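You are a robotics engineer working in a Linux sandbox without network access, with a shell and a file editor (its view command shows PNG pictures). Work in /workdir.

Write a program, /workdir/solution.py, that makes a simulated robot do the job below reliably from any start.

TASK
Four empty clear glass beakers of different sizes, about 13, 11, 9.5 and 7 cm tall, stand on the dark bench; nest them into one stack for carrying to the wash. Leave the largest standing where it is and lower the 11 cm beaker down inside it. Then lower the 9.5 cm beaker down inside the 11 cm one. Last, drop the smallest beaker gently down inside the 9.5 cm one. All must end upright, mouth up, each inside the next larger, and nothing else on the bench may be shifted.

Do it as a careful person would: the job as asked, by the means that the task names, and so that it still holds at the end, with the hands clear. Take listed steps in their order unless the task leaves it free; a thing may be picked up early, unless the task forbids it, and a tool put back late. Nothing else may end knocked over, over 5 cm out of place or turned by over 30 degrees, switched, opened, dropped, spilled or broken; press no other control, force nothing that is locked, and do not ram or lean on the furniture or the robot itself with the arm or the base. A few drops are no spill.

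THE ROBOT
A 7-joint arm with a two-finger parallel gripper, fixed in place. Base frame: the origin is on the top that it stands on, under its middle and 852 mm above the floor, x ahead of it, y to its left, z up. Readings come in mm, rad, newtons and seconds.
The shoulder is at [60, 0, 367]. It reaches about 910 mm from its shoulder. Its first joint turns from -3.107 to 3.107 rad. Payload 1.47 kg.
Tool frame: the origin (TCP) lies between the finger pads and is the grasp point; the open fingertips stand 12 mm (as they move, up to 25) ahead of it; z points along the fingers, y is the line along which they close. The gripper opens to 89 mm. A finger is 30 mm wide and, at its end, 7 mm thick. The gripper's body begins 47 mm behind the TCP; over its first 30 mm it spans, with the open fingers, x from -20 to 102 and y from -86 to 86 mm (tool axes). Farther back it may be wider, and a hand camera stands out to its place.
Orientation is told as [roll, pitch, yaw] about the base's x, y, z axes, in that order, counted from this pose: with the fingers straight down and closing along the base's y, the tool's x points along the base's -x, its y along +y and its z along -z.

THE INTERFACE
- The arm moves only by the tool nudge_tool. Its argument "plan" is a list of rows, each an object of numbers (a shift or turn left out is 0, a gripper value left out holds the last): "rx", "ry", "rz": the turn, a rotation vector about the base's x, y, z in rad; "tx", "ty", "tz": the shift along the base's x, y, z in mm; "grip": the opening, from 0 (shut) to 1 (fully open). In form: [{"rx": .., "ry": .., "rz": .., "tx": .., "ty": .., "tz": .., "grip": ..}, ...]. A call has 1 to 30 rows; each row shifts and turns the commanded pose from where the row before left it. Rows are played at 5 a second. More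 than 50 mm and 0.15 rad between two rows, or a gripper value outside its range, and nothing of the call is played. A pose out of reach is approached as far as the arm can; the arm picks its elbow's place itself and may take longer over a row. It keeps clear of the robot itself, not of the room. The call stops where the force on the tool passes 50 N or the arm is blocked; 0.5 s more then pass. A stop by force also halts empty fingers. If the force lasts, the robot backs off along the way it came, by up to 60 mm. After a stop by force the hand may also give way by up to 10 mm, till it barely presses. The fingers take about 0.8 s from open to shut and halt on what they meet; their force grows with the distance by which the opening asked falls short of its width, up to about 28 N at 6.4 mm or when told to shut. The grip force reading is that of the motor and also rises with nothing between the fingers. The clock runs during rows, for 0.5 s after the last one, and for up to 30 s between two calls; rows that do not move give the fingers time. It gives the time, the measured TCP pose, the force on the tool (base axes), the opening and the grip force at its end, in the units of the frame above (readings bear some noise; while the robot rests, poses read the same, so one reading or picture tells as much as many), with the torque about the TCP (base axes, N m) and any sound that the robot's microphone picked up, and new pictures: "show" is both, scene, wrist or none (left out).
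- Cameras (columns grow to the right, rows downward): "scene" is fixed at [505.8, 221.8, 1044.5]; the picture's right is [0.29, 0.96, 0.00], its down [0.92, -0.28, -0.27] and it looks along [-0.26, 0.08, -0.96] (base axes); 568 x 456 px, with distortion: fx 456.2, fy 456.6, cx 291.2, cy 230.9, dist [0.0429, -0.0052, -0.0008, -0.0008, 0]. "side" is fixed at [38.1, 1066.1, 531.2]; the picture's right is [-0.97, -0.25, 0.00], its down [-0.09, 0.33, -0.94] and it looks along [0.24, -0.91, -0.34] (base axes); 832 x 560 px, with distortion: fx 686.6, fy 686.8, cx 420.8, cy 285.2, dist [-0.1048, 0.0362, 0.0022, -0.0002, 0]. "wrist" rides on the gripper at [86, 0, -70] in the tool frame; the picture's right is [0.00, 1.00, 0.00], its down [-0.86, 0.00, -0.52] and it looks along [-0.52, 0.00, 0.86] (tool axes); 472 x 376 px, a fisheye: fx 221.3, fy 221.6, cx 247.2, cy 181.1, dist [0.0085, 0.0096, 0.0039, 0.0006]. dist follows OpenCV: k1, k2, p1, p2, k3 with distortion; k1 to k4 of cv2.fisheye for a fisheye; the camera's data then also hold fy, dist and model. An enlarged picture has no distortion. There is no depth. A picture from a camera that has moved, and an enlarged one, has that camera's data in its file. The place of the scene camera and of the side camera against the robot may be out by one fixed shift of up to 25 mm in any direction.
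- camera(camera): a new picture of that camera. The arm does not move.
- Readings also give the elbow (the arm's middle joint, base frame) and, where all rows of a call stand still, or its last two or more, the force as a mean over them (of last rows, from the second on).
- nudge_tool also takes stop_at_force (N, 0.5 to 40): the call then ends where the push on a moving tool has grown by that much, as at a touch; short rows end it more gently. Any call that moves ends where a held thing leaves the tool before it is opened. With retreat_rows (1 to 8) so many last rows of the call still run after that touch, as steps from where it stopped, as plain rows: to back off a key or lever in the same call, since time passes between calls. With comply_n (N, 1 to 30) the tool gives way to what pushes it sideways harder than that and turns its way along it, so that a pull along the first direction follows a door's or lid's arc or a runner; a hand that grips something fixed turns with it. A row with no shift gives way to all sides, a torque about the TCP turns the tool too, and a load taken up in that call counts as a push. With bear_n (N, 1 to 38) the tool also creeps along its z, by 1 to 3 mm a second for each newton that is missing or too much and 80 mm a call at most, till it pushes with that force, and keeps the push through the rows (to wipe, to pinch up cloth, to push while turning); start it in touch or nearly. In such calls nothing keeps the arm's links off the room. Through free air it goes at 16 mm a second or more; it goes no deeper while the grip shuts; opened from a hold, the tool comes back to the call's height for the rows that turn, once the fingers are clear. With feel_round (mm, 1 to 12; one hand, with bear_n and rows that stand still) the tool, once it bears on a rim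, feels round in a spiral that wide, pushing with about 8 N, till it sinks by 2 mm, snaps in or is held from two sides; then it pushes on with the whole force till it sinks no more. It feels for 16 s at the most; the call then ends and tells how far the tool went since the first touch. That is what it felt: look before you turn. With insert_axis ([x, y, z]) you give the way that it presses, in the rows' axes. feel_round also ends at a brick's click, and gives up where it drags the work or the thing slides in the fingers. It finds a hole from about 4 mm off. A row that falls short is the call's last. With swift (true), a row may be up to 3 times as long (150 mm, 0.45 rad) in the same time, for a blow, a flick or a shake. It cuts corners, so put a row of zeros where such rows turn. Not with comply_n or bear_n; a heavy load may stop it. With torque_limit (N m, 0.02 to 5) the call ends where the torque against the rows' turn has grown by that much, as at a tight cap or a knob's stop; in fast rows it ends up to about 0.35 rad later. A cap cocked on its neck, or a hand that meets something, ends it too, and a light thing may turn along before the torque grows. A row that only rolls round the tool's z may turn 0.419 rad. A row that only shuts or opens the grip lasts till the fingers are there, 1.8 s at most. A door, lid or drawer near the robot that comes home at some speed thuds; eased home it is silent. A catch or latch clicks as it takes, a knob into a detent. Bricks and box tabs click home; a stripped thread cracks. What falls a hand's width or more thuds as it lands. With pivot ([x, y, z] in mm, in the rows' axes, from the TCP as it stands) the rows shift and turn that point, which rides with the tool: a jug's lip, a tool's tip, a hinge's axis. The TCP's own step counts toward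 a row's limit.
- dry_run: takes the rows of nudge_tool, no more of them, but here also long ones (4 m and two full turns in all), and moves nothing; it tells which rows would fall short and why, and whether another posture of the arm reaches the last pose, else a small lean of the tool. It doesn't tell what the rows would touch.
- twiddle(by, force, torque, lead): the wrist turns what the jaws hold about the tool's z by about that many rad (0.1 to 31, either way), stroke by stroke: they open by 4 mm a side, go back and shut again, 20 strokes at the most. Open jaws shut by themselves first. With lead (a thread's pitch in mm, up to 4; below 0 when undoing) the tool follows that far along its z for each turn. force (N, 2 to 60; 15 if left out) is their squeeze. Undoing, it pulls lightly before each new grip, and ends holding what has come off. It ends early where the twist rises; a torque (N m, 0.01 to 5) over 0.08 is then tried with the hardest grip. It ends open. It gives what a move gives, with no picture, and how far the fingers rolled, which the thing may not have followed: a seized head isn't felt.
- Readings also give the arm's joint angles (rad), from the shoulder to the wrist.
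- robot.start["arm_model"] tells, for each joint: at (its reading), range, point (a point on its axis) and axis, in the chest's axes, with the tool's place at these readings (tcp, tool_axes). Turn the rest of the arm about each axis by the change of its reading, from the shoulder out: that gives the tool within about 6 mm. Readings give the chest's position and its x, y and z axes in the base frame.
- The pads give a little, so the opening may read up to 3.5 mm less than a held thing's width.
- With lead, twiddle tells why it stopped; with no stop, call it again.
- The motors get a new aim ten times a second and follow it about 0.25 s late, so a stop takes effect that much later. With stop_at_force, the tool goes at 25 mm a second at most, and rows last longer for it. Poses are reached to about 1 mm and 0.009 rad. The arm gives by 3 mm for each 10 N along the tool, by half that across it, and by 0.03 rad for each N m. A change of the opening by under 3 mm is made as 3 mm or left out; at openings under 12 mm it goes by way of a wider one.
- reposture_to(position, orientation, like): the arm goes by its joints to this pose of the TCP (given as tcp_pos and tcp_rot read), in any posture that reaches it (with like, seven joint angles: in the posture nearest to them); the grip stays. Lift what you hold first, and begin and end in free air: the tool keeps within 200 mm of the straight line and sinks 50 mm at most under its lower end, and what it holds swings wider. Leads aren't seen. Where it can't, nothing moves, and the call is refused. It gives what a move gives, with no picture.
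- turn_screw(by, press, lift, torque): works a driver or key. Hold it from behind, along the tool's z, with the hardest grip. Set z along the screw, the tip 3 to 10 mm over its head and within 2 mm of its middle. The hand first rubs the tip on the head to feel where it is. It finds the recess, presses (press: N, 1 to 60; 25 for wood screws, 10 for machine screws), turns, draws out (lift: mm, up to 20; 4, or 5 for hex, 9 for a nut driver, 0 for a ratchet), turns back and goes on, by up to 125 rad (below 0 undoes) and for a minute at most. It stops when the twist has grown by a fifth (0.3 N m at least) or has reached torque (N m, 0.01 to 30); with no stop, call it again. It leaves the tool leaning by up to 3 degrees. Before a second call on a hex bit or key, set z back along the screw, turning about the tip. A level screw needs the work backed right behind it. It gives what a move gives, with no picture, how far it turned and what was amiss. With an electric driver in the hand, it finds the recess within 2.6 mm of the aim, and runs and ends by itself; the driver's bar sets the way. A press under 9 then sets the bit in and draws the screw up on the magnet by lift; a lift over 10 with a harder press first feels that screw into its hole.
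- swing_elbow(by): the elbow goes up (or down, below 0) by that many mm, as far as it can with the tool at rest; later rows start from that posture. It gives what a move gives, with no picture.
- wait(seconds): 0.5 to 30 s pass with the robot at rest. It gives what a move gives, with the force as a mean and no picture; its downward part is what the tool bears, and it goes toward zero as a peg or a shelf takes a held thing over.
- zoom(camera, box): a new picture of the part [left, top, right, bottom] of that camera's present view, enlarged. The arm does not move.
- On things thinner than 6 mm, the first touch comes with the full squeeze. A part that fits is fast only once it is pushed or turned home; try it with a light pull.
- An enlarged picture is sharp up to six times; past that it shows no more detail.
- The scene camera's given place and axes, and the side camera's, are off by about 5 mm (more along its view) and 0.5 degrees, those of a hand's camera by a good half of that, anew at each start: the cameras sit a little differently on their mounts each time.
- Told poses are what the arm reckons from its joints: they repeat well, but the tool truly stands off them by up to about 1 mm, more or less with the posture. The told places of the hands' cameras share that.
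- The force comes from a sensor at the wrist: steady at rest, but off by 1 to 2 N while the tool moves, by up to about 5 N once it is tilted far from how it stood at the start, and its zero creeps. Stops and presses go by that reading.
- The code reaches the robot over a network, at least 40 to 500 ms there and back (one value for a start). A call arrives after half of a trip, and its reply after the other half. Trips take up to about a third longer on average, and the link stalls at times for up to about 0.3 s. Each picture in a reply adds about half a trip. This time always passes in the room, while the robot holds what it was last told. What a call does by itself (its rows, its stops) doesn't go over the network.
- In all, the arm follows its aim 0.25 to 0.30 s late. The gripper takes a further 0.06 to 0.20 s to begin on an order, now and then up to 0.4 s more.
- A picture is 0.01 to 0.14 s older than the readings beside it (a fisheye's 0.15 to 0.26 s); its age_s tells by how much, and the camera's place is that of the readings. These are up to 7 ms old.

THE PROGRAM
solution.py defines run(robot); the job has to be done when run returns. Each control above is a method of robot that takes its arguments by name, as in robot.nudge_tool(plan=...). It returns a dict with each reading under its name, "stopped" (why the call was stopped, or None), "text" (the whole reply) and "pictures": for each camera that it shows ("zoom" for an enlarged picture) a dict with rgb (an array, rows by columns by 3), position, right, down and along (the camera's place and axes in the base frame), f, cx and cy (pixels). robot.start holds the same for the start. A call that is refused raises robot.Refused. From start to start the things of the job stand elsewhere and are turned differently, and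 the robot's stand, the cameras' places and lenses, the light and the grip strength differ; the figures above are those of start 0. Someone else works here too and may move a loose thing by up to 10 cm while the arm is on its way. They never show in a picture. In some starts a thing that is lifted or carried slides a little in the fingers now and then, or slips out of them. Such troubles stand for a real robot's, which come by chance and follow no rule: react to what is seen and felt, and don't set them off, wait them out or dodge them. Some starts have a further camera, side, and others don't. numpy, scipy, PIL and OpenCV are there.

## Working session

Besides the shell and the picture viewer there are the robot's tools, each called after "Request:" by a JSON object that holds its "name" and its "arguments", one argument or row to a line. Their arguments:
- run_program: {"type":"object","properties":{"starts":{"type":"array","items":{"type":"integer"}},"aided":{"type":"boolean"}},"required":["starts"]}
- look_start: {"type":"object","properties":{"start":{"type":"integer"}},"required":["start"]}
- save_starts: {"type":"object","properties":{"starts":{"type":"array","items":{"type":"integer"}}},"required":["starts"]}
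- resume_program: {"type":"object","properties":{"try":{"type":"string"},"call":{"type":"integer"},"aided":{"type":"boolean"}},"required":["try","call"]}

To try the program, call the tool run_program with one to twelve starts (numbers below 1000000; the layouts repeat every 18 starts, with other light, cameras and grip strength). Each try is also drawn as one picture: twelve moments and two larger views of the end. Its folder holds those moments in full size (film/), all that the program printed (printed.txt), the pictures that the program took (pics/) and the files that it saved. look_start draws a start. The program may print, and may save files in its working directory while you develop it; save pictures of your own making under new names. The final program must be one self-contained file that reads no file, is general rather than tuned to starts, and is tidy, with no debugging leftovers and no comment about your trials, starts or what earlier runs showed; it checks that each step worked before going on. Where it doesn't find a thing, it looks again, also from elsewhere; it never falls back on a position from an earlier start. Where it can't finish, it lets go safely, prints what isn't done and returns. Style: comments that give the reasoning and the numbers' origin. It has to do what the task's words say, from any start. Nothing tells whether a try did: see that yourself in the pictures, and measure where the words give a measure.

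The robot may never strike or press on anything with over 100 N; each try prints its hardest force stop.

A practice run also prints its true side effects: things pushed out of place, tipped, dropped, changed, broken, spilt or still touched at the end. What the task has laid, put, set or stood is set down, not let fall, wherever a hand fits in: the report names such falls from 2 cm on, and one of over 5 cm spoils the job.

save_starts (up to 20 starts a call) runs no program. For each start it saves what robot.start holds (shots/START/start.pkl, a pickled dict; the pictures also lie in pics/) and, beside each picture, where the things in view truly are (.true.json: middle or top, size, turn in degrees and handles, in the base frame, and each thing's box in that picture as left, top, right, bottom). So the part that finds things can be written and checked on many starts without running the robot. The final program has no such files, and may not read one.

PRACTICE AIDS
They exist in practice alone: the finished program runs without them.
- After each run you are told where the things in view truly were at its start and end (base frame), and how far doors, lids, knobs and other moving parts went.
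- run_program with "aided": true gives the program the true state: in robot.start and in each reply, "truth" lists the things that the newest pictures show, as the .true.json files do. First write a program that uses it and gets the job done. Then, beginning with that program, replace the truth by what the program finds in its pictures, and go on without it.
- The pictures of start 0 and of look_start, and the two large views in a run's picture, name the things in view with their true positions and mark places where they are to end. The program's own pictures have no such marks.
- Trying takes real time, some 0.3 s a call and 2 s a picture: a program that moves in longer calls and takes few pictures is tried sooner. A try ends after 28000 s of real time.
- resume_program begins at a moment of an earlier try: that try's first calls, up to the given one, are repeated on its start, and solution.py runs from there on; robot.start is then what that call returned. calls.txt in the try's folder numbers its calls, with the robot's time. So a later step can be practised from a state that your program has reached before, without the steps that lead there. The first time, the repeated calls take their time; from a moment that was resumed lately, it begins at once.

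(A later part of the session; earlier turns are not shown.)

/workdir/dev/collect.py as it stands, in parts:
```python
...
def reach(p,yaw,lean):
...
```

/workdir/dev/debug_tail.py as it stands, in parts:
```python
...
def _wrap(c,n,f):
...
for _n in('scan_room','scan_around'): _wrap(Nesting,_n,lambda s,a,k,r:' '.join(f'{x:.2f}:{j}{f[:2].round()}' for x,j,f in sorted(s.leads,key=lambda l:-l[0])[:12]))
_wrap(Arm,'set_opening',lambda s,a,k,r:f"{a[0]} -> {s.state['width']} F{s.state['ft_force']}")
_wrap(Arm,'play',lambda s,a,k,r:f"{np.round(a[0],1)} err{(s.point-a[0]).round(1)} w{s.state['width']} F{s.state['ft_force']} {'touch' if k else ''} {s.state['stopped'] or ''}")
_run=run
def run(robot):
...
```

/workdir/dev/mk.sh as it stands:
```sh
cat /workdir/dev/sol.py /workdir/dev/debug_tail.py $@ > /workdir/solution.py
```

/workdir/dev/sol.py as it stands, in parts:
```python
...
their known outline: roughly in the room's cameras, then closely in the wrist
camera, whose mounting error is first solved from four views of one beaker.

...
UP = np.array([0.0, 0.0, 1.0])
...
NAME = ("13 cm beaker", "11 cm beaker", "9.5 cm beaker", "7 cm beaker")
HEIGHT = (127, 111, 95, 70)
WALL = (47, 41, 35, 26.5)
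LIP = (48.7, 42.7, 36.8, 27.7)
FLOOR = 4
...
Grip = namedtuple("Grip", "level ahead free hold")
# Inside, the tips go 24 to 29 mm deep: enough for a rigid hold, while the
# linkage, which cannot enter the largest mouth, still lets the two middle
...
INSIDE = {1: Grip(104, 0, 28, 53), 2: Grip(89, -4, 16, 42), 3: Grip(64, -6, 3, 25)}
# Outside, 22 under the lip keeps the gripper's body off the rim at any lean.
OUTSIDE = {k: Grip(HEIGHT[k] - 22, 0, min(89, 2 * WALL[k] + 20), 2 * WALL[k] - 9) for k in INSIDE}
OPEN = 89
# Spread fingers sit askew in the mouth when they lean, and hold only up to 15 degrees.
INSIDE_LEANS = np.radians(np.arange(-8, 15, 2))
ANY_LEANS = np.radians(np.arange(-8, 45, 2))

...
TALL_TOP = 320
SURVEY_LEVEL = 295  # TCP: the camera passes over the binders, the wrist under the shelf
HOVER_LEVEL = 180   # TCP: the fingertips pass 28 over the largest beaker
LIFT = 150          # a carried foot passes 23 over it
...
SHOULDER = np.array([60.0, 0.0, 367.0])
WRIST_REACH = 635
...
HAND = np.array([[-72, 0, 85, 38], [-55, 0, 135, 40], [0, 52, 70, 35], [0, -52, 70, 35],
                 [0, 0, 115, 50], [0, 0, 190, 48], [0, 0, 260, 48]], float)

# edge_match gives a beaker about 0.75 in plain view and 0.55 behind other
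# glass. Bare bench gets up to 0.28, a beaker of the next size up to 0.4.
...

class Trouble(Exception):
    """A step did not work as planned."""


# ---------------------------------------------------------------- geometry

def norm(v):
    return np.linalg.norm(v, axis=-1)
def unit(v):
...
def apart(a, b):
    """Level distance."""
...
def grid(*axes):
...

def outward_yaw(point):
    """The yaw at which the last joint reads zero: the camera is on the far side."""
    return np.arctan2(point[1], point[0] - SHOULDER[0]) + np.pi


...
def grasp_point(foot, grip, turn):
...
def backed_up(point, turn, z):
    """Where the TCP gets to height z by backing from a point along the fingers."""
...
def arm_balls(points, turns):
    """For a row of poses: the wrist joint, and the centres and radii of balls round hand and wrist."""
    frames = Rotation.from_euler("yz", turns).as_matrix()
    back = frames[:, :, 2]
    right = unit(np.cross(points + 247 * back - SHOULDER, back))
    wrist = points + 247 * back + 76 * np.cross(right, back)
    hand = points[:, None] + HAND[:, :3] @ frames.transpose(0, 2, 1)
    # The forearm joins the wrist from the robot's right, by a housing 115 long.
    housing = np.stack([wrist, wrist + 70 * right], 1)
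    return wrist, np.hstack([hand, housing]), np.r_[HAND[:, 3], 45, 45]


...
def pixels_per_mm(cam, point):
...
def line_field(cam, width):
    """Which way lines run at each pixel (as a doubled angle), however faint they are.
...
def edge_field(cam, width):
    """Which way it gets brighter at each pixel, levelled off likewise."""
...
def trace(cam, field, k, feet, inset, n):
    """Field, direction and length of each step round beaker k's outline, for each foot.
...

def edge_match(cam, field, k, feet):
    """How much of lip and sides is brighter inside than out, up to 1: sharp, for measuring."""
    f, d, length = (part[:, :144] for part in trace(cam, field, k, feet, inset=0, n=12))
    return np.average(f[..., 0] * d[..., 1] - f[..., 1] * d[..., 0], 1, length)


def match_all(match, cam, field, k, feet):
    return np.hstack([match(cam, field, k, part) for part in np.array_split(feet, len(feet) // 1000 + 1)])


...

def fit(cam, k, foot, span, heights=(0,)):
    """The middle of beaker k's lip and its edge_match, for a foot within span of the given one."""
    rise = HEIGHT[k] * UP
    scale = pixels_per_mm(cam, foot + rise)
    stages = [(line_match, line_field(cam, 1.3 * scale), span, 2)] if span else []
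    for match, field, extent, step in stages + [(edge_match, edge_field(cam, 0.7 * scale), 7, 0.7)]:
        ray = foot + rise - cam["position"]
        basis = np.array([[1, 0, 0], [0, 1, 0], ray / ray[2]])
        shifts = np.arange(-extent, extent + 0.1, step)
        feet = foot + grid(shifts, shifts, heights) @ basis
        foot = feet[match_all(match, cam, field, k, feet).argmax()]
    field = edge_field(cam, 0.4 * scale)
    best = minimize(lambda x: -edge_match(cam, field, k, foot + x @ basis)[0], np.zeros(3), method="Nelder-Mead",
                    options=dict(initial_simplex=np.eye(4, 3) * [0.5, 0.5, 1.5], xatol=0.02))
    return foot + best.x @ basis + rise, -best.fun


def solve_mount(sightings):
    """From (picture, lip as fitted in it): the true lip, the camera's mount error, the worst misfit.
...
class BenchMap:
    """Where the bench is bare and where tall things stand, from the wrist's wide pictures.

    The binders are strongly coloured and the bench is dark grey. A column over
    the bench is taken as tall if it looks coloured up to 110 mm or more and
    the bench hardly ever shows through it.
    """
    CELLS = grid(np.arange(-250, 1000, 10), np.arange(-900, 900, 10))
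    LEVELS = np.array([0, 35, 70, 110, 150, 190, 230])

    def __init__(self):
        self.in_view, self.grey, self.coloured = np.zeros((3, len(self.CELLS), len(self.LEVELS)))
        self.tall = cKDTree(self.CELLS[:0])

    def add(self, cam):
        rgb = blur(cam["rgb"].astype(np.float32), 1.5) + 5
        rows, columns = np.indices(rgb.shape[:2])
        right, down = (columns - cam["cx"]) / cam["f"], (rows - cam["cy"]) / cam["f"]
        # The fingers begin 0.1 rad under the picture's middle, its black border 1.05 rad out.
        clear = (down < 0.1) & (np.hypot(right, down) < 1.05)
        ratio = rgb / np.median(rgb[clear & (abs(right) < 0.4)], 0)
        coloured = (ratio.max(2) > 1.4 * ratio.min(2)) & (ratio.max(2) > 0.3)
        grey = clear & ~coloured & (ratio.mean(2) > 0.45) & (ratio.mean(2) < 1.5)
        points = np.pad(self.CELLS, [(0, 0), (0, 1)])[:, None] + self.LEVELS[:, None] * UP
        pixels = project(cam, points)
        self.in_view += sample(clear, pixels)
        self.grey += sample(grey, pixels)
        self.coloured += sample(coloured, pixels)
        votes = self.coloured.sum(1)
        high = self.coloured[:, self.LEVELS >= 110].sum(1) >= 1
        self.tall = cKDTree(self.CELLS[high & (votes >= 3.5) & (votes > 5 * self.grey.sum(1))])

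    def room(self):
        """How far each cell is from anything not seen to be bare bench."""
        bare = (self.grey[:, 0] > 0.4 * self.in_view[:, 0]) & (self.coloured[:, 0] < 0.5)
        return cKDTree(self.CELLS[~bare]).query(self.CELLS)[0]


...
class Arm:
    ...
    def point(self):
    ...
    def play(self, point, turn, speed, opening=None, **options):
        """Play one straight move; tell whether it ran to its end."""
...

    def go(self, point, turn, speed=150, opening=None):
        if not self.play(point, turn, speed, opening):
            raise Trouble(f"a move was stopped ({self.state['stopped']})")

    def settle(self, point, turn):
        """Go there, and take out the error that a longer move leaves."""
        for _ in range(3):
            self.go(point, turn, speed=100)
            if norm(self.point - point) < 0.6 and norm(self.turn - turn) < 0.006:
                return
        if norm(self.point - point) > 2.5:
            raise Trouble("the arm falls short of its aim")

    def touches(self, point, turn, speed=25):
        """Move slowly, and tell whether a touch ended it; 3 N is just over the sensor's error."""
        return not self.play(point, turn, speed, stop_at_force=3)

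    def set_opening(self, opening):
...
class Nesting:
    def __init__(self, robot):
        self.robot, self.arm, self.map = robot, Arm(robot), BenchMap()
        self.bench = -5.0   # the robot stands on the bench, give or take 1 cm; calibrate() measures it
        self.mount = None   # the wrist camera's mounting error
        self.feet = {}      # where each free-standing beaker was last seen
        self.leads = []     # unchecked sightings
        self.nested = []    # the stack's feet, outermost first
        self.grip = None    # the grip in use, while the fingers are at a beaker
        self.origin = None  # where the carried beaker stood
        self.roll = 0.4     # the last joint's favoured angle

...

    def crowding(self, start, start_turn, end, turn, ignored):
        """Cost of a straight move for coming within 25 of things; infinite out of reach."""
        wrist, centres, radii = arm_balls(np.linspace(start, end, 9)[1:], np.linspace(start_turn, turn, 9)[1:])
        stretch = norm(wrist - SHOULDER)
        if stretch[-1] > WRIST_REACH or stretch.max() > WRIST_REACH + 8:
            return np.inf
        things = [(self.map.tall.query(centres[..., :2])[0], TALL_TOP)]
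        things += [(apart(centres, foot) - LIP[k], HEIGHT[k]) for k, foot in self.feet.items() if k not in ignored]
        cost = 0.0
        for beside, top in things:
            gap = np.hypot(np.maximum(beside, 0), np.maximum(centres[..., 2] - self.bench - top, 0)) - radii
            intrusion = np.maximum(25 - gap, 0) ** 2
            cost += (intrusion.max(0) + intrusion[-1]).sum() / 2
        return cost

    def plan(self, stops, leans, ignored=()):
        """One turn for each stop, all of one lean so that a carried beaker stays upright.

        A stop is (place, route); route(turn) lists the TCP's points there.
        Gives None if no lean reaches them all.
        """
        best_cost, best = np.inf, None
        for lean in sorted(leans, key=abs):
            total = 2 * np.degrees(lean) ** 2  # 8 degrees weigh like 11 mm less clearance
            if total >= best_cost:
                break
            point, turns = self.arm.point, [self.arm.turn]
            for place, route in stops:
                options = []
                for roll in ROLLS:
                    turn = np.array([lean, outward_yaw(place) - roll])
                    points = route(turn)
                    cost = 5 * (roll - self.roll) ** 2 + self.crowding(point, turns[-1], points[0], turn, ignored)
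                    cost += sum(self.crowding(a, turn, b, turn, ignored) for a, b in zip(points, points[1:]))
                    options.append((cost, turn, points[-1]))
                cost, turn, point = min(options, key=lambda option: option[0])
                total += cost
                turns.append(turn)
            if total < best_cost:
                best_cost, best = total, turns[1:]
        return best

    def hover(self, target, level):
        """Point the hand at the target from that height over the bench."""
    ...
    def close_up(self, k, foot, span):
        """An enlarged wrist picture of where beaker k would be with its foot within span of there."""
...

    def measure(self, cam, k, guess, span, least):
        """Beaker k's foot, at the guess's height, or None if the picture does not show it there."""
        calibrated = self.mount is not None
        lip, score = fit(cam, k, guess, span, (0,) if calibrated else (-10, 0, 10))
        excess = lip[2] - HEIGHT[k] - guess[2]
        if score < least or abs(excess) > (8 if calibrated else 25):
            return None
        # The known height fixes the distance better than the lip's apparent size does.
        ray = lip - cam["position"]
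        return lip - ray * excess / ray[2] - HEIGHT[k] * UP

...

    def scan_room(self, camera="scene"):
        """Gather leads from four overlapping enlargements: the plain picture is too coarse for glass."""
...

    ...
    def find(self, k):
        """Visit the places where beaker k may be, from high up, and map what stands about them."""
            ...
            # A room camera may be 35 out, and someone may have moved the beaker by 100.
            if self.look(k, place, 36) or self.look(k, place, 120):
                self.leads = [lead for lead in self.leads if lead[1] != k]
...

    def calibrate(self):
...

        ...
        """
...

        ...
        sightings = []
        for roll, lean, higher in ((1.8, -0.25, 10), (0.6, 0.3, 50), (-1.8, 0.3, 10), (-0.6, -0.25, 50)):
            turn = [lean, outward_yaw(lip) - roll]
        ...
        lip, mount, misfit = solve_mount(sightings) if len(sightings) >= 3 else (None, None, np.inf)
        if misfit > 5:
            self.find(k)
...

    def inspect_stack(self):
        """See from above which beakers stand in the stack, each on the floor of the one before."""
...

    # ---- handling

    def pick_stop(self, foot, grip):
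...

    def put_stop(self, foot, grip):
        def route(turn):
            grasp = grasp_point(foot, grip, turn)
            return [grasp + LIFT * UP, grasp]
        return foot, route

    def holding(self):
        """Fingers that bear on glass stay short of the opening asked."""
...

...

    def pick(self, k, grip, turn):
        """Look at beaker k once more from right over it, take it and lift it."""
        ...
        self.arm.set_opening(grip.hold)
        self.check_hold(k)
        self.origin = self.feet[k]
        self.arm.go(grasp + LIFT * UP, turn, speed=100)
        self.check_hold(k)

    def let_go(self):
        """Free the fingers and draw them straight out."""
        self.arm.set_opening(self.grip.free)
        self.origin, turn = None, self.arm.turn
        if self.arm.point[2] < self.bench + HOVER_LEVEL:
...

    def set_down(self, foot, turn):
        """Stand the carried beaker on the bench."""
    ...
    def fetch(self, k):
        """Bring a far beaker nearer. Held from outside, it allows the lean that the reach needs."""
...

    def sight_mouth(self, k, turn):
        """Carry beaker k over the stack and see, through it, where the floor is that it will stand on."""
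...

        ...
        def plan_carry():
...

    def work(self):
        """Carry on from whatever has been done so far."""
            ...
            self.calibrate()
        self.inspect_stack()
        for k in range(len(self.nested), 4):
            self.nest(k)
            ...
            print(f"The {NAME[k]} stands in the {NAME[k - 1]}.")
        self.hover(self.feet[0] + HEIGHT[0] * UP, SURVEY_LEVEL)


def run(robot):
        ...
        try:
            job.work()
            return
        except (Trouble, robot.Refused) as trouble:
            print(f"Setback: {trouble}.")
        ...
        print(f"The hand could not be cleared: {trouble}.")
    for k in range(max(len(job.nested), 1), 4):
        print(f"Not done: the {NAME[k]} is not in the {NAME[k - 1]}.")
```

View /tmp/a.png

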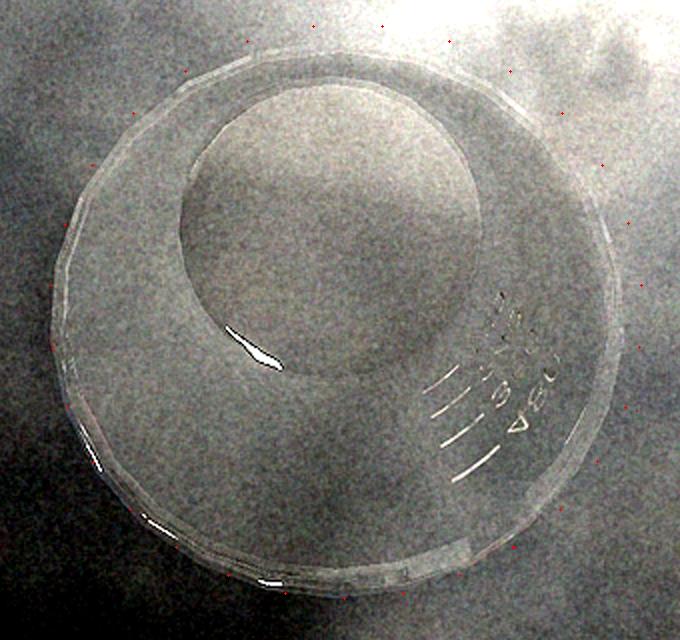

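```bash
cd /workdir; cat > dev/ed.py <<'E'
class Ed:
    def __init__(s,f='/workdir/dev/sol.py'): s.f=f; s.t=open(f).read()
    def r(s,a,b):
        assert s.t.count(a)==1,(s.t.count(a),a); s.t=s.t.replace(a,b)
    def span(s,a,z,b):
        assert s.t.count(a)==1,(s.t.count(a),a); i=s.t.index(a); j=s.t.index(z,i+1); s.t=s.t[:i]+b+s.t[j:]
    def save(s): open(s.f,'w').write(s.t)
E
cat > /tmp/e.py <<'E'
import sys; sys.path.insert(0,'/workdir/dev')
from ed import Ed
e=Ed()
e.span('# Inside, the tips go','# Outside, 22','''# Inside, the tips go 28 to 31 deep. Any shallower, the wall folds them inward
# and the hold is weak. The linkage cannot enter the largest mouth, so this
# leaves the feet about 0, 5 and 18 over their floors when they are let go.
# The fingers meet the glass at openings of 48, 37 and 21; `hold` is 5 past that.
INSIDE = {1: Grip(103, 0, 28, 53), 2: Grip(85, -4, 16, 42), 3: Grip(61, -6, 3, 26)}
''')
e.span('# Spread fingers sit askew','ANY_LEANS','''# Spread fingers sit askew in the mouth when they lean. Up to these leans
# (degrees) that hardly matters; they hold up to 14, where the reach needs it.
EASY_LEAN = {1: 8, 2: 8, 3: 4}
INSIDE_LEANS = np.arange(-8, 15, 2)
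''')
e.r('ANY_LEANS = np.radians(np.arange(-8, 45, 2))','ANY_LEANS = np.arange(-8, 45, 2)')
e.span('# edge_match gives a beaker','\n\nclass Trouble','''# edge_match gives a beaker about 0.75 in plain view, and 0.4 to 0.6 behind
# other glass or against glare. Where there is none it gives up to 0.28, and
# for a beaker of the next size up to 0.4.
PRESENT, RIGHT_SIZE = 0.33, 0.43
# Parts of an outline, as steps of trace() with n = 12.
LIP_AND_SIDES, NEAR_LIP, NEAR_FOOT = np.r_[:144], np.r_[:16, 80:96], np.r_[96:101, 139:164, 220:240]
''')
e.span('    # The forearm joins','\n\n# ------','''    # The forearm joins the wrist from the robot's right, by a housing 115 long.
    housing = np.stack([wrist, wrist + 45 * right, wrist + 82 * right], 1)
    return wrist, np.hstack([hand, housing]), np.r_[HAND[:, 3], 42, 35, 35]
''')
e.span('def edge_match','def match_all','''def edge_match(cam, field, k, feet, part=LIP_AND_SIDES):
    """How much of the outline's part is brighter inside than out, up to 1: sharp, for measuring."""
    f, d, length = (steps[:, part] for steps in trace(cam, field, k, feet, inset=0, n=12))
    return np.average(f[..., 0] * d[..., 1] - f[..., 1] * d[..., 0], 1, length)


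''')
e.r('''def match_all(match, cam, field, k, feet):
    return np.hstack([match(cam, field, k, part) for part in np.array_split(feet, len(feet) // 1000 + 1)])''','''def match_all(match, cam, field, k, feet, *part):
    return np.hstack([match(cam, field, k, some, *part) for some in np.array_split(feet, len(feet) // 1000 + 1)])''')
e.r('def outward_yaw(','''def either_way(extent, step):
    return step * np.arange(-(extent // step), extent // step + 1)


def outward_yaw(''')
e.span('def fit(','    field = edge_field(cam, 0.4','''def fit(cam, k, foot, span, slack):
    """The middle of beaker k's lip and its edge_match, for a foot within span (and slack in height) of this one."""
    rise = HEIGHT[k] * UP
    scale = pixels_per_mm(cam, foot + rise)
    stages = [(line_match, line_field(cam, 1.3 * scale), either_way(span, 2), either_way(slack, 5)),
              (edge_match, edge_field(cam, 0.7 * scale), either_way(7.5, 0.7), either_way(slack, 2.5))]
    for match, field, shifts, heights in stages:
        ray = foot + rise - cam["position"]
        basis = np.array([[1, 0, 0], [0, 1, 0], ray / ray[2]])
        feet = foot + grid(shifts, shifts, heights) @ basis
        foot = feet[match_all(match, cam, field, k, feet).argmax()]
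''')
e.span('        self.tall = cKDTree(self.CELLS[high','\n    def room','''        blobs = ndimage.label((high & (votes >= 3.5) & (votes > 5 * self.grey.sum(1))).reshape(len(self.XS), -1))[0].ravel()
        # A small coloured thing right under the camera passes too, but only on a few cells.
        self.tall = cKDTree(self.CELLS[(blobs > 0) & (np.bincount(blobs)[blobs] >= 80)])
''')
e.r('    CELLS = grid(np.arange(-250, 1000, 10), np.arange(-900, 900, 10))','''    XS, YS = np.arange(-250, 1000, 10), np.arange(-900, 900, 10)
    CELLS = grid(XS, YS)''')
e.span('    def go(self, point, turn, speed=150','    def settle','''    def go(self, point, turn, speed=150, opening=None):
        """Move in legs short enough to keep the elbow from straying."""
        legs = int(max(norm(point - self.point) / 250, abs(turn[1] - self.turn[1]) / 1.3)) + 1
        for pose in np.linspace(np.r_[self.point, self.turn], np.r_[point, turn], legs + 1)[1:]:
            if not self.play(pose[:3], pose[3:], speed, opening):
                raise Trouble(f"a move was stopped ({self.state['stopped']})")
            self.raise_elbow()

    def raise_elbow(self):
        """Bring the elbow back over the shoulder-wrist line: swung aside, it can meet the shelf."""
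        wrist = arm_balls(self.point[None], self.turn[None])[0][0]
        left = unit(np.cross(UP, wrist - SHOULDER))
        for _ in range(3):
            if abs((self.state["elbow"] - SHOULDER) @ left) > 45:
                self.state = self.robot.swing_elbow(by=60)

''')
e.r('''        self.nested = []    # the stack's feet, outermost first
''','''        self.nested = 0     # how many beakers have been seen standing in the largest
        self.mouth = None   # the innermost one's foot, from the largest one's
''')
e.span('    def crowding','    def plan','''    def gaps(self, points, turns, ignored=()):
        """For a row of poses, how far each ball round hand and wrist is from the nearest tall thing or beaker."""
        _, centres, radii = arm_balls(points, turns)
        things = [(self.map.tall.query(centres[..., :2])[0], TALL_TOP)]
        things += [(apart(centres, foot) - LIP[k], HEIGHT[k]) for k, foot in self.feet.items() if k not in ignored]
        return np.min([np.hypot(np.maximum(beside, 0), np.maximum(centres[..., 2] - self.bench - top, 0))
                       for beside, top in things], 0) - radii

    def crowding(self, start, start_turn, end, turn, ignored):
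        """Cost of a straight move for coming within 18 of things; infinite out of reach."""
        points, turns = np.linspace(start, end, 9)[1:], np.linspace(start_turn, turn, 9)[1:]
        stretch = norm(arm_balls(points, turns)[0] - SHOULDER)
        if stretch[-1] > WRIST_REACH or stretch.max() > WRIST_REACH + 8:
            return np.inf
        intrusion = np.maximum(18 - self.gaps(points, turns, ignored), 0) ** 2
        return (intrusion.max(0) + intrusion[-1]).sum() / 2

''')
e.r('def plan(self, stops, leans, ignored=()):','def plan(self, stops, leans, ignored=(), easy=8):')
e.r('''        Gives None if no lean reaches them all.''','''        Leans (degrees) past `easy` are a last resort. Gives None if none reaches every stop.''')
e.r('''            total = 2 * np.degrees(lean) ** 2  # 8 degrees weigh like 11 mm less clearance
''','''            total = 2 * lean ** 2 + 500 * max(abs(lean) - easy, 0)  # 8 degrees weigh like 11 mm less room
''')
e.r('turn = np.array([lean, outward_yaw(place) - roll])','turn = np.array([np.radians(lean), outward_yaw(place) - roll])')
e.span('    def measure','    def scan_room','''    def measure(self, cam, k, guess, span, least=PRESENT):
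        """Beaker k's foot, at the guess's height, or None if the picture does not show it there."""
        slack = 15 if self.mount is None else 3
        lip, score = fit(cam, k, guess, span, slack)
        excess = lip[2] - HEIGHT[k] - guess[2]
        # The known height fixes the distance better than the lip's apparent size does.
        ray = lip - cam["position"]
        foot = lip - ray * excess / ray[2] - HEIGHT[k] * UP
        if span and apart(foot, guess) < 1.5:
            score += 0.08  # a chance likeness would hardly lie just where the beaker is due
        return foot if score >= least and abs(excess) <= slack + 6 else None

    def look(self, k, guess, span, least=PRESENT):
        """Note where beaker k stands if it is within span of the guess; tell whether it is."""
        foot = self.measure(self.close_up(k, guess, span), k, guess, span, least)
        if foot is not None:
            self.feet[k] = foot
        return foot is not None

''')
e.r('if self.look(k, place, 36) or self.look(k, place, 120):','if self.look(k, place, 36, RIGHT_SIZE) or self.look(k, place, 120, RIGHT_SIZE):')
e.span('        for roll, lean, higher in','        if misfit > 5','''        for roll, lean, higher in ((0.6, 0.3, 50), (1.8, -0.25, 10), (0, 0, 0), (-1.8, 0.3, 10), (-0.6, -0.25, 50)):
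            turn = [lean, outward_yaw(lip) - roll]
            self.arm.go(backed_up(lip, turn, self.bench + HOVER_LEVEL + higher), turn)
            cam = self.close_up(k, self.feet[k], 20)
            seen, score = fit(cam, k, self.feet[k], 20, 15)
            if score > PRESENT:
                sightings.append((cam, seen))
        lip, mount, misfit = solve_mount(sightings) if len(sightings) >= 4 else (None, None, np.inf)
''')
e.r('first solved from four views','first solved from five views')
e.span('    def inspect_stack','    # ---- handling','''    def inspect_stack(self, due):
        """Look into the stack for where it stands and what it holds; beaker `due` should be in it.

        The lamp's glare on the bench can hide a lip; it shifts with the camera's height.
        """
        found = False
        for level in (HOVER_LEVEL + 10, HOVER_LEVEL + 60, SURVEY_LEVEL):
            self.hover(self.feet[0] + HEIGHT[0] * UP, level)
            cam = self.close_up(0, self.feet[0], 20)
            foot = self.measure(cam, 0, self.feet[0], 20)
            if foot is None:
                continue
            self.feet[0], found = foot, True
            for k in range(self.nested, min(self.nested + 2, 4)):
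                inner = self.measure(cam, k, np.r_[(foot + self.mouth)[:2], foot[2] + k * FLOOR], 0)
                if inner is not None and k <= self.released:
                    self.nested, self.mouth = k, inner - foot
            if self.nested >= due:
                break
        if not found:
            self.find(0)
            raise Trouble(f"the {NAME[0]} was not where it had been")
        self.feet = {k: foot for k, foot in self.feet.items() if not 0 < k <= self.nested}

''')
e.r('''        self.mouth = None   # the innermost one's foot, from the largest one's
''','''        self.mouth = np.zeros(3)  # the innermost one's foot, from the largest one's
        self.released = 0   # the smallest beaker that has been lifted
''')
e.span('    def holding','    def pick(','''    def sight_carried(self, part, span):
        """How well a part of the carried beaker shows, and how far it is from where it should hang."""
        k = self.carried
        foot = self.arm.point - grasp_point(0, self.grip, self.arm.turn)
        cam = self.close_up(k, foot, 12)
        shifts = grid(either_way(span, 0.6), either_way(span, 0.6), [0])
        scores = match_all(edge_match, cam, edge_field(cam, 0.6 * pixels_per_mm(cam, foot)), k, foot + shifts, part)
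        best = np.argmax(scores - 0.01 * norm(shifts))  # in doubt, the smaller shift
        return scores[best], shifts[best]

    def pressure(self):
        """How far the glass keeps the fingers from the opening asked: 2.5 in a weak hold, 4 or more in a firm one."""
        return abs(self.arm.state["width"] - self.grip.hold)

    def holding(self):
        """A beaker counts as lost only if it is neither felt nor seen in the fingers."""
        return self.pressure() > 1.5 or self.sight_carried(NEAR_LIP, 5)[0] > PRESENT

    def check_hold(self):
        if not self.holding():
            raise Trouble(f"the {NAME[self.carried]} has slipped out")

''')
e.r('''        self.check_hold(k)
        self.origin = self.feet[k]
        self.arm.go(grasp + LIFT * UP, turn, speed=100)
        self.check_hold(k)
''','''        if self.pressure() < 1.5:
            raise Trouble(f"the fingers found no hold on the {NAME[k]}")
        self.carried = k
        self.arm.go(grasp + 10 * UP, turn, speed=50)  # try the hold where a fall does no harm
        if self.pressure() < 1.5:
            self.arm.touches(grasp, turn, speed=8)
            self.let_go()
            raise Trouble(f"the hold on the {NAME[k]} gave way")
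        self.arm.go(grasp + LIFT * UP, turn, speed=100)
        self.check_hold()
''')
e.r("        self.origin = None  # where the carried beaker stood\n","        self.carried = None  # the beaker in the fingers\n")
e.r('self.origin, turn = None, self.arm.turn','self.carried, turn = None, self.arm.turn')
e.span('    def sight_mouth','    def work','''    def plan_carry(self, k):
        stops = [self.pick_stop(self.feet[k], INSIDE[k]), self.put_stop(self.feet[0], INSIDE[k])]
        return self.plan(stops, INSIDE_LEANS, [k], EASY_LEAN[k])

    def lower(self, seat, turn):
        """Lower the carried beaker into the stack as far as it goes, and let go."""
        # With the TCP 96 to 107 over the bench, the foot meets the floor or the
        # linkage the largest rim. A touch well above that is one on the mouth.
        way = np.linspace(np.r_[seat[:2], self.bench + 112], seat - 3 * UP, 40)
        # Beside a binder, the wrist may have to stop over that a little sooner.
        clear = self.gaps(way, np.tile(turn, (len(way), 1)), self.feet).min(1) > 0
        if not self.arm.touches(way[0], turn):
            self.arm.touches(way[np.cumprod(clear[1:]).sum()], turn, speed=8)
        if self.arm.point[2] > self.bench + 122:
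            raise Trouble(f"the {NAME[self.carried]} caught on the way down")
        self.let_go()

    def nest(self, k):
        if k not in self.feet:
            self.find(k)
        turns = self.plan_carry(k)
        # The fingers nearly fill the smallest beaker, so that it would tilt with them.
        if turns is None or (k == 3 and turns[0][0] > np.radians(EASY_LEAN[k] + 1)
                             and apart(self.feet[k], SHOULDER) > apart(self.feet[0], SHOULDER)):
            self.fetch(k)
            turns = self.plan_carry(k)
        if turns is None:
            raise Trouble("the stack is out of reach")
        grip, turn = INSIDE[k], turns[1]
        self.pick(k, grip, turns[0])
        score, sway = self.sight_carried(NEAR_FOOT, 16)
        sway = Rotation.from_euler("z", turn[1] - turns[0][1]).apply(sway) * (score > PRESENT)
        # A tilted beaker fits while its foot is off by less than the play on both sides; walls are 2.5 thick.
        if norm(sway) > 2 * (WALL[k - 1] - 2.5 - WALL[k]):
            raise Trouble(f"the {NAME[k]} hangs askew")
        self.arm.go(grasp_point(self.feet[0], grip, turn) + LIFT * UP, turn, speed=120)
        self.check_hold()
        if not self.look(0, self.feet[0], 20):  # through the carried beaker
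            raise Trouble("the stack was not where it had been")
        seat = grasp_point(self.feet[0] + self.mouth + FLOOR * UP - 0.6 * sway, grip, turn)
        self.arm.settle(np.r_[seat[:2], self.arm.point[2]], turn)
        self.lower(seat, turn)

    def recover(self):
        """Get the hand empty and clear: a beaker still held goes back where it stood."""
        if self.carried and self.holding():
            origin, turn = self.feet[self.carried], self.arm.turn
            self.arm.go(np.r_[self.arm.point[:2], grasp_point(origin, self.grip, turn)[2] + LIFT], turn, speed=50)
            turns = self.plan([self.put_stop(origin, self.grip)], [np.degrees(turn[0])], [self.carried]) or [turn]
            self.set_down(origin, turns[0])
        elif self.grip:
            self.let_go()

''')
e.span('        self.inspect_stack()\n        for k','        self.hover(self.feet[0] + HEIGHT[0] * UP, SURVEY_LEVEL)\n\n','''        self.inspect_stack(self.nested)
        for k in range(self.nested + 1, 4):
            self.released = k
            self.nest(k)
            self.inspect_stack(k)
            if self.nested < k:
                raise Trouble(f"the {NAME[k]} is not seen in the stack")
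''')
e.r('''            job.work()
''','''            job.work()
            print("All four beakers stand nested.")
''')
e.r('range(max(len(job.nested), 1), 4)','range(job.nested + 1, 4)')
e.r('''            return [grasp + LIFT * UP, grasp]''','''            return [grasp + LIFT * UP, np.r_[grasp[:2], max(grasp[2], self.bench + lowest)]]''')
e.r('def put_stop(self, foot, grip):','def put_stop(self, foot, grip, lowest=0):')
e.r('self.put_stop(self.feet[0], INSIDE[k])]','self.put_stop(self.feet[0], INSIDE[k], lowest=96)]')
e.save()
e=Ed('/workdir/dev/debug_tail.py')
e.r('''w{s.state['width']} F{s.state['ft_force']} {'touch\'''','''w{s.state['width']} el{(s.state['elbow']-SHOULDER)@unit(np.cross(UP,arm_balls(s.point[None],s.turn[None])[0][0]-SHOULDER)):.0f} F{s.state['ft_force']} {[l for l in s.state['text'].splitlines() if 'leant' in l or 'out of reach' in l or 'sound' in l] or ''} {'touch\'''')
e.r("_run=run","_wrap(Nesting,'sight_carried',lambda s,a,k,r:f'{len(a[0])} {r[0]:.2f} {r[1].round(1)}')\n_wrap(Arm,'touches',lambda s,a,k,r:f'{r} level {s.point[2]-_J[0].bench:.1f}')\n_run=run")
e.save()
E
python /tmp/e.py; sh dev/mk.sh; python -c "import solution"
```

```text
(no output)
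```

Request:
{"name": "run_program", "arguments": {
  "starts": [14,1,34,8]
}}

```text
start 14: the program ran to its end; ended at 198 s after 111 calls; force stops 0; side effects: none; picture: runs/015_start14/film.png
truly, at the start (base frame, mm): glass beaker middle [429.0, 538.0, 53.0], turned 131.0 degrees; beaker top [352.0, 95.0, 1.0], turned -111.0 degrees; dirty glass beaker middle [285.0, 472.0, 45.0], turned -96.0 degrees; beaker top [429.0, 538.0, 1.0], turned 131.0 degrees; glass beaker middle [655.0, 286.0, 32.0], turned -29.0 degrees; dirty beaker top [285.0, 472.0, 1.0], turned -96.0 degrees
truly, at the end (base frame, mm): glass beaker middle [353.0, 94.0, 57.0], turned 162.0 degrees; beaker top [352.0, 94.0, 1.0], turned -111.0 degrees; dirty glass beaker middle [353.0, 94.0, 53.0], turned -74.0 degrees; beaker top [353.0, 94.0, 5.0], turned 162.0 degrees; glass beaker middle [351.0, 91.0, 44.0], turned 49.0 degrees; dirty beaker top [353.0, 94.0, 9.0], turned -74.0 degrees; glass beaker middle [352.0, 94.0, 61.0], turned -111.0 degrees; ring binder middle [380.0, -124.0, 156.0], turned -138.0 degrees; ring binder middle [317.0, -181.0, 156.0], turned -138.0 degrees; pen middle [478.0, -9.0, 2.0], turned -48.0 degrees; safety goggles middle [632.0, 90.0, 34.0], turned -138.0 degrees; ring binder middle [254.0, -238.0, 156.0], turned -138.0 degrees; ring binder middle [191.0, -295.0, 156.0], turned -138.0 degrees; tip box middle [574.0, 53.0, 679.0], turned -138.0 degrees
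truly, parts that move: stapler arm turns from 0 (shut) to 9 (open) degrees: -0 at the start, -0 to -0 on the way, -0 at the end; sixth assay bench cabinet top drawer slides from 0 (shut) to 430 (open) mm: 0 at the start, 0 to 0 on the way, 0 at the end
All four beakers stand nested.

start 1: the program ran to its end; ended at 204 s after 118 calls; force stops 0; side effects: none; picture: runs/015_start1/film.png
truly, at the start (base frame, mm): glass beaker middle [326.0, 473.0, 48.0], turned 37.0 degrees; dirty glass beaker middle [293.0, 293.0, 40.0], turned 155.0 degrees; beaker top [326.0, 473.0, -3.0], turned 37.0 degrees; glass beaker middle [693.0, 423.0, 28.0], turned 39.0 degrees; dirty beaker top [293.0, 293.0, -3.0], turned 155.0 degrees; glass beaker middle [559.0, 522.0, 56.0], turned -75.0 degrees
truly, at the end (base frame, mm): glass beaker middle [559.0, 521.0, 52.0], turned 23.0 degrees; beaker top [559.0, 521.0, -3.0], turned -75.0 degrees; dirty glass beaker middle [559.0, 522.0, 48.0], turned 149.0 degrees; beaker top [559.0, 521.0, 1.0], turned 23.0 degrees; glass beaker middle [561.0, 522.0, 40.0], turned 47.0 degrees; dirty beaker top [559.0, 522.0, 5.0], turned 149.0 degrees; glass beaker middle [559.0, 521.0, 56.0], turned -75.0 degrees; rubber stamp middle [705.0, 578.0, 32.0], turned -135.0 degrees; batch card middle [530.0, 644.0, -6.0], turned -135.0 degrees; stapler arm middle [803.0, 322.0, 34.0], turned to -0.0 degrees (shut 0.0, open 9.0); stapler middle [803.0, 324.0, 9.0], turned -115.0 degrees; gel imager power switch middle [874.0, 779.0, 171.0], turned to 10.0 degrees (shut -10.0, open 10.0)
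truly, parts that move: stapler arm turns from 0 (shut) to 9 (open) degrees: -0 at the start, -0 to -0 on the way, -0 at the end; gel imager power switch turns from -10 (shut) to 10 (open) degrees: 10 at the start, 10 to 10 on the way, 10 at the end
All four beakers stand nested.

start 34: the program ran to its end; ended at 256 s after 142 calls; force stops 0; side effects: none; picture: runs/015_start34/film.png
truly, at the start (base frame, mm): glass beaker middle [542.0, 285.0, 49.0], turned -162.0 degrees; beaker top [319.0, 304.0, -3.0], turned -143.0 degrees; dirty glass beaker middle [364.0, 126.0, 41.0], turned 154.0 degrees; beaker top [542.0, 285.0, -3.0], turned -162.0 degrees; glass beaker middle [494.0, 387.0, 28.0], turned -29.0 degrees; dirty beaker top [364.0, 126.0, -3.0], turned 154.0 degrees; ring binder middle [446.0, -108.0, 152.0], turned -135.0 degrees; ring binder middle [386.0, -168.0, 152.0], turned -135.0 degrees; ring binder middle [325.0, -228.0, 152.0], turned -135.0 degrees; ring binder middle [265.0, -288.0, 152.0], turned -135.0 degrees; pen middle [538.0, 12.0, -2.0], turned -45.0 degrees; glass beaker middle [319.0, 304.0, 57.0], turned -143.0 degrees
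truly, at the end (base frame, mm): glass beaker middle [318.0, 303.0, 53.0], turned -143.0 degrees; beaker top [319.0, 304.0, -3.0], turned -144.0 degrees; dirty glass beaker middle [318.0, 303.0, 49.0], turned -162.0 degrees; beaker top [318.0, 303.0, 1.0], turned -143.0 degrees; glass beaker middle [317.0, 306.0, 40.0], turned -25.0 degrees; dirty beaker top [318.0, 303.0, 5.0], turned -162.0 degrees; glass beaker middle [319.0, 304.0, 57.0], turned -144.0 degrees; rubber stamp middle [628.0, 454.0, 32.0], turned -135.0 degrees; ring binder middle [446.0, -108.0, 152.0], turned -135.0 degrees
truly, parts that move: stapler arm turns from 0 (shut) to 9 (open) degrees: -0 at the start, -0 to -0 on the way, -0 at the end; sixth assay bench cabinet top drawer slides from 0 (shut) to 430 (open) mm: 0 at the start, 0 to 0 on the way, 0 at the end
All four beakers stand nested.

start 8: the program ran to its end; ended at 178 s after 107 calls; force stops 0; side effects: none; picture: runs/015_start8/film.png
truly, at the start (base frame, mm): glass beaker middle [434.0, -182.0, 49.0], turned -176.0 degrees; beaker top [273.0, -150.0, -2.0], turned -126.0 degrees; dirty glass beaker middle [733.0, -178.0, 41.0], turned 136.0 degrees; beaker top [434.0, -182.0, -2.0], turned -176.0 degrees; glass beaker middle [378.0, 67.0, 29.0], turned 154.0 degrees; dirty beaker top [733.0, -178.0, -2.0], turned 136.0 degrees; glass beaker middle [273.0, -150.0, 57.0], turned -126.0 degrees
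truly, at the end (base frame, mm): glass beaker middle [274.0, -150.0, 53.0], turned 175.0 degrees; beaker top [273.0, -150.0, -2.0], turned -126.0 degrees; dirty glass beaker middle [274.0, -150.0, 49.0], turned 116.0 degrees; beaker top [274.0, -150.0, 2.0], turned 175.0 degrees; glass beaker middle [274.0, -150.0, 41.0], turned 107.0 degrees; dirty beaker top [274.0, -150.0, 6.0], turned 116.0 degrees; glass beaker middle [273.0, -150.0, 57.0], turned -126.0 degrees; rubber stamp middle [169.0, 17.0, 33.0], turned 0.0 degrees; batch card middle [89.0, -154.0, -5.0], turned 0.0 degrees
truly, parts that move: stapler arm turns from 0 (shut) to 9 (open) degrees: -0 at the start, -0 to -0 on the way, -0 at the end; sixth assay bench cabinet top drawer slides from 0 (shut) to 430 (open) mm: 0 at the start, 0 to 0 on the way, 0 at the end
All four beakers stand nested.
```

```bash
cd /workdir; cat > dev/sm.py <<'E'
import sys,glob,re
for d in sorted(sum([glob.glob(f'/workdir/runs/{a}*/log.txt') for a in sys.argv[1:]],[])):
    t=open(d).read(); F=lambda p:re.findall(p,t)
    el=list(map(int,F(r' el(-?\d+)')))
    print(d.split('/')[-2],'cal',F(r'mount n(\d).*\] (\S+)\n'),'el',min(el),max(el),'plans',' '.join(F(r'plan (None|\[\(.*\), \(.*)')).replace(', ',','))
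    print('    out',' '.join(sorted(F(r'span(?:20|36|120) .* s(\S+)'))[:4]),'in',' '.join(sorted(F(r'k[123] span0 .* s(\S+)'))[:3]),'w',' '.join(F(r'set_opening (?:53|42|26) -> (\S+)')),'/',' '.join(F(r' w(\S+) el.*touch stopped')),'sway',' '.join(x.replace(' 0. ]',']').replace('  ',' ') for x in F(r'sight_carried \d+ (.*)')),'touch',' '.join(F(r'touches True level (\S+)')),*set(F(r"\['(.*?)'\]")),*F(r'(blocked.{20})'))
E
python dev/sm.py 015; grep -E "scan|span36|span120" runs/015_start34/log.txt | cut -c1-260; grep touches runs/015_start14/log.txt
```

```text
015_start1 cal [('5', '1.5')] el -28 42 plans [(6,0.3),(6,0.3)] [(6,0.3),(6,0.3)] None [(16,0.0),(16,0.3)] [(4,0.3),(4,0.0)]
    out 0.48 0.54 0.61 0.63 in 0.18 0.65 0.66 w 47.2 36.3 21.4 / 47.2 35.9 53.0 21.4 sway 0.64 [-0.6 0. ] 0.80 [1.2 0.6] 0.64 [ 3. -0.6 ] touch 106.8 101.4 48.1 96.6
015_start14 cal [('5', '3.1')] el -70 34 plans [(-8,0.3),(-8,-0.9)] [(-8,0.3),(-8,-0.9)] [(-4,0.3),(-4,-1.2)]
    out 0.38 0.59 0.60 0.64 in 0.26 0.60 0.63 w 46.0 37.2 21.7 / 46.0 37.2 sway 0.79 [ 0. -0.6 ] 0.80 [0.6 0. ] 0.66 [-0.6 0.6 ] touch 107.1 101.0
015_start34 cal [('5', '1.2')] el -140 235 plans [(0,0.3),(0,0.3)] [(4,0.6),(4,0.3)] [(0,0.3),(0,0.3)]
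    out 0.48 0.72 0.75 0.75 in 0.24 0.65 0.65 w 47.2 36.5 22.1 / 47.2 36.8 22.1 sway 0.67 [1.8 1.2] 0.56 [ 1.2 -0.6 ] 0.78 [2.4 1.2] touch 106.1 101.8 97.3
015_start8 cal [('5', '2.0')] el -37 92 plans [(0,0.3),(0,0.3)] [(0,0.3),(0,0.3)] [(0,0.3),(0,0.3)]
    out 0.60 0.61 0.64 0.64 in 0.25 0.50 0.52 w 47.5 36.5 22.8 / 47.5 36.5 22.4 sway 0.51 [ 1.2 -0.6 ] 0.61 [ 0.6 -0.6 ] 0.70 [0.6 0.6] touch 107.4 100.6 98.3
   0.0 scan_room 0.25:1[523. 290.] 0.18:3[478. 392.] 0.18:0[307. 308.] 0.16:0[307. 308.]
  25.8 fit k1 span36 [541.1 285.4 -11.5] d[18.1 -4.6 -6.5] s0.84
  25.8 scan_room 0.18:3[478. 392.] 0.18:0[307. 308.] 0.16:0[307. 308.]
  63.2 scan_around 0.42:2[367. 128.] 0.41:1[541. 284.] 0.40:1[541. 284.] 0.40:2[364. 128.] 0.39:0[322. 302.] 0.38:1[541. 284.] 0.38:2[364. 128.] 0.34:2[367. 128.] 0.33:1[541. 284.] 0.33:2[367. 128.] 0.32:1[541. 284.] 0.30:3[496. 386.]
  79.1 fit k3 span36 [493.7 387.4 -12.7] d[-2.3  1.4 -7.7] s0.86
  85.5 fit k0 span36 [318.5 304.8 -11.7] d[-3.5  2.8 -6.7] s0.84
  90.3 fit k2 span36 [363.7 126.7 -10.8] d[-3.3 -1.3 -5.8] s0.89
  70.2 touches False level 102.9
  95.1 touches False level 112.6
  97.1 touches True level 107.1
 116.2 touches False level 89.3
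 140.8 touches False level 111.0
 143.2 touches True level 101.0
 163.4 touches False level 67.1
 186.7 touches False level 111.6
 188.9 touches False level 101.2
```

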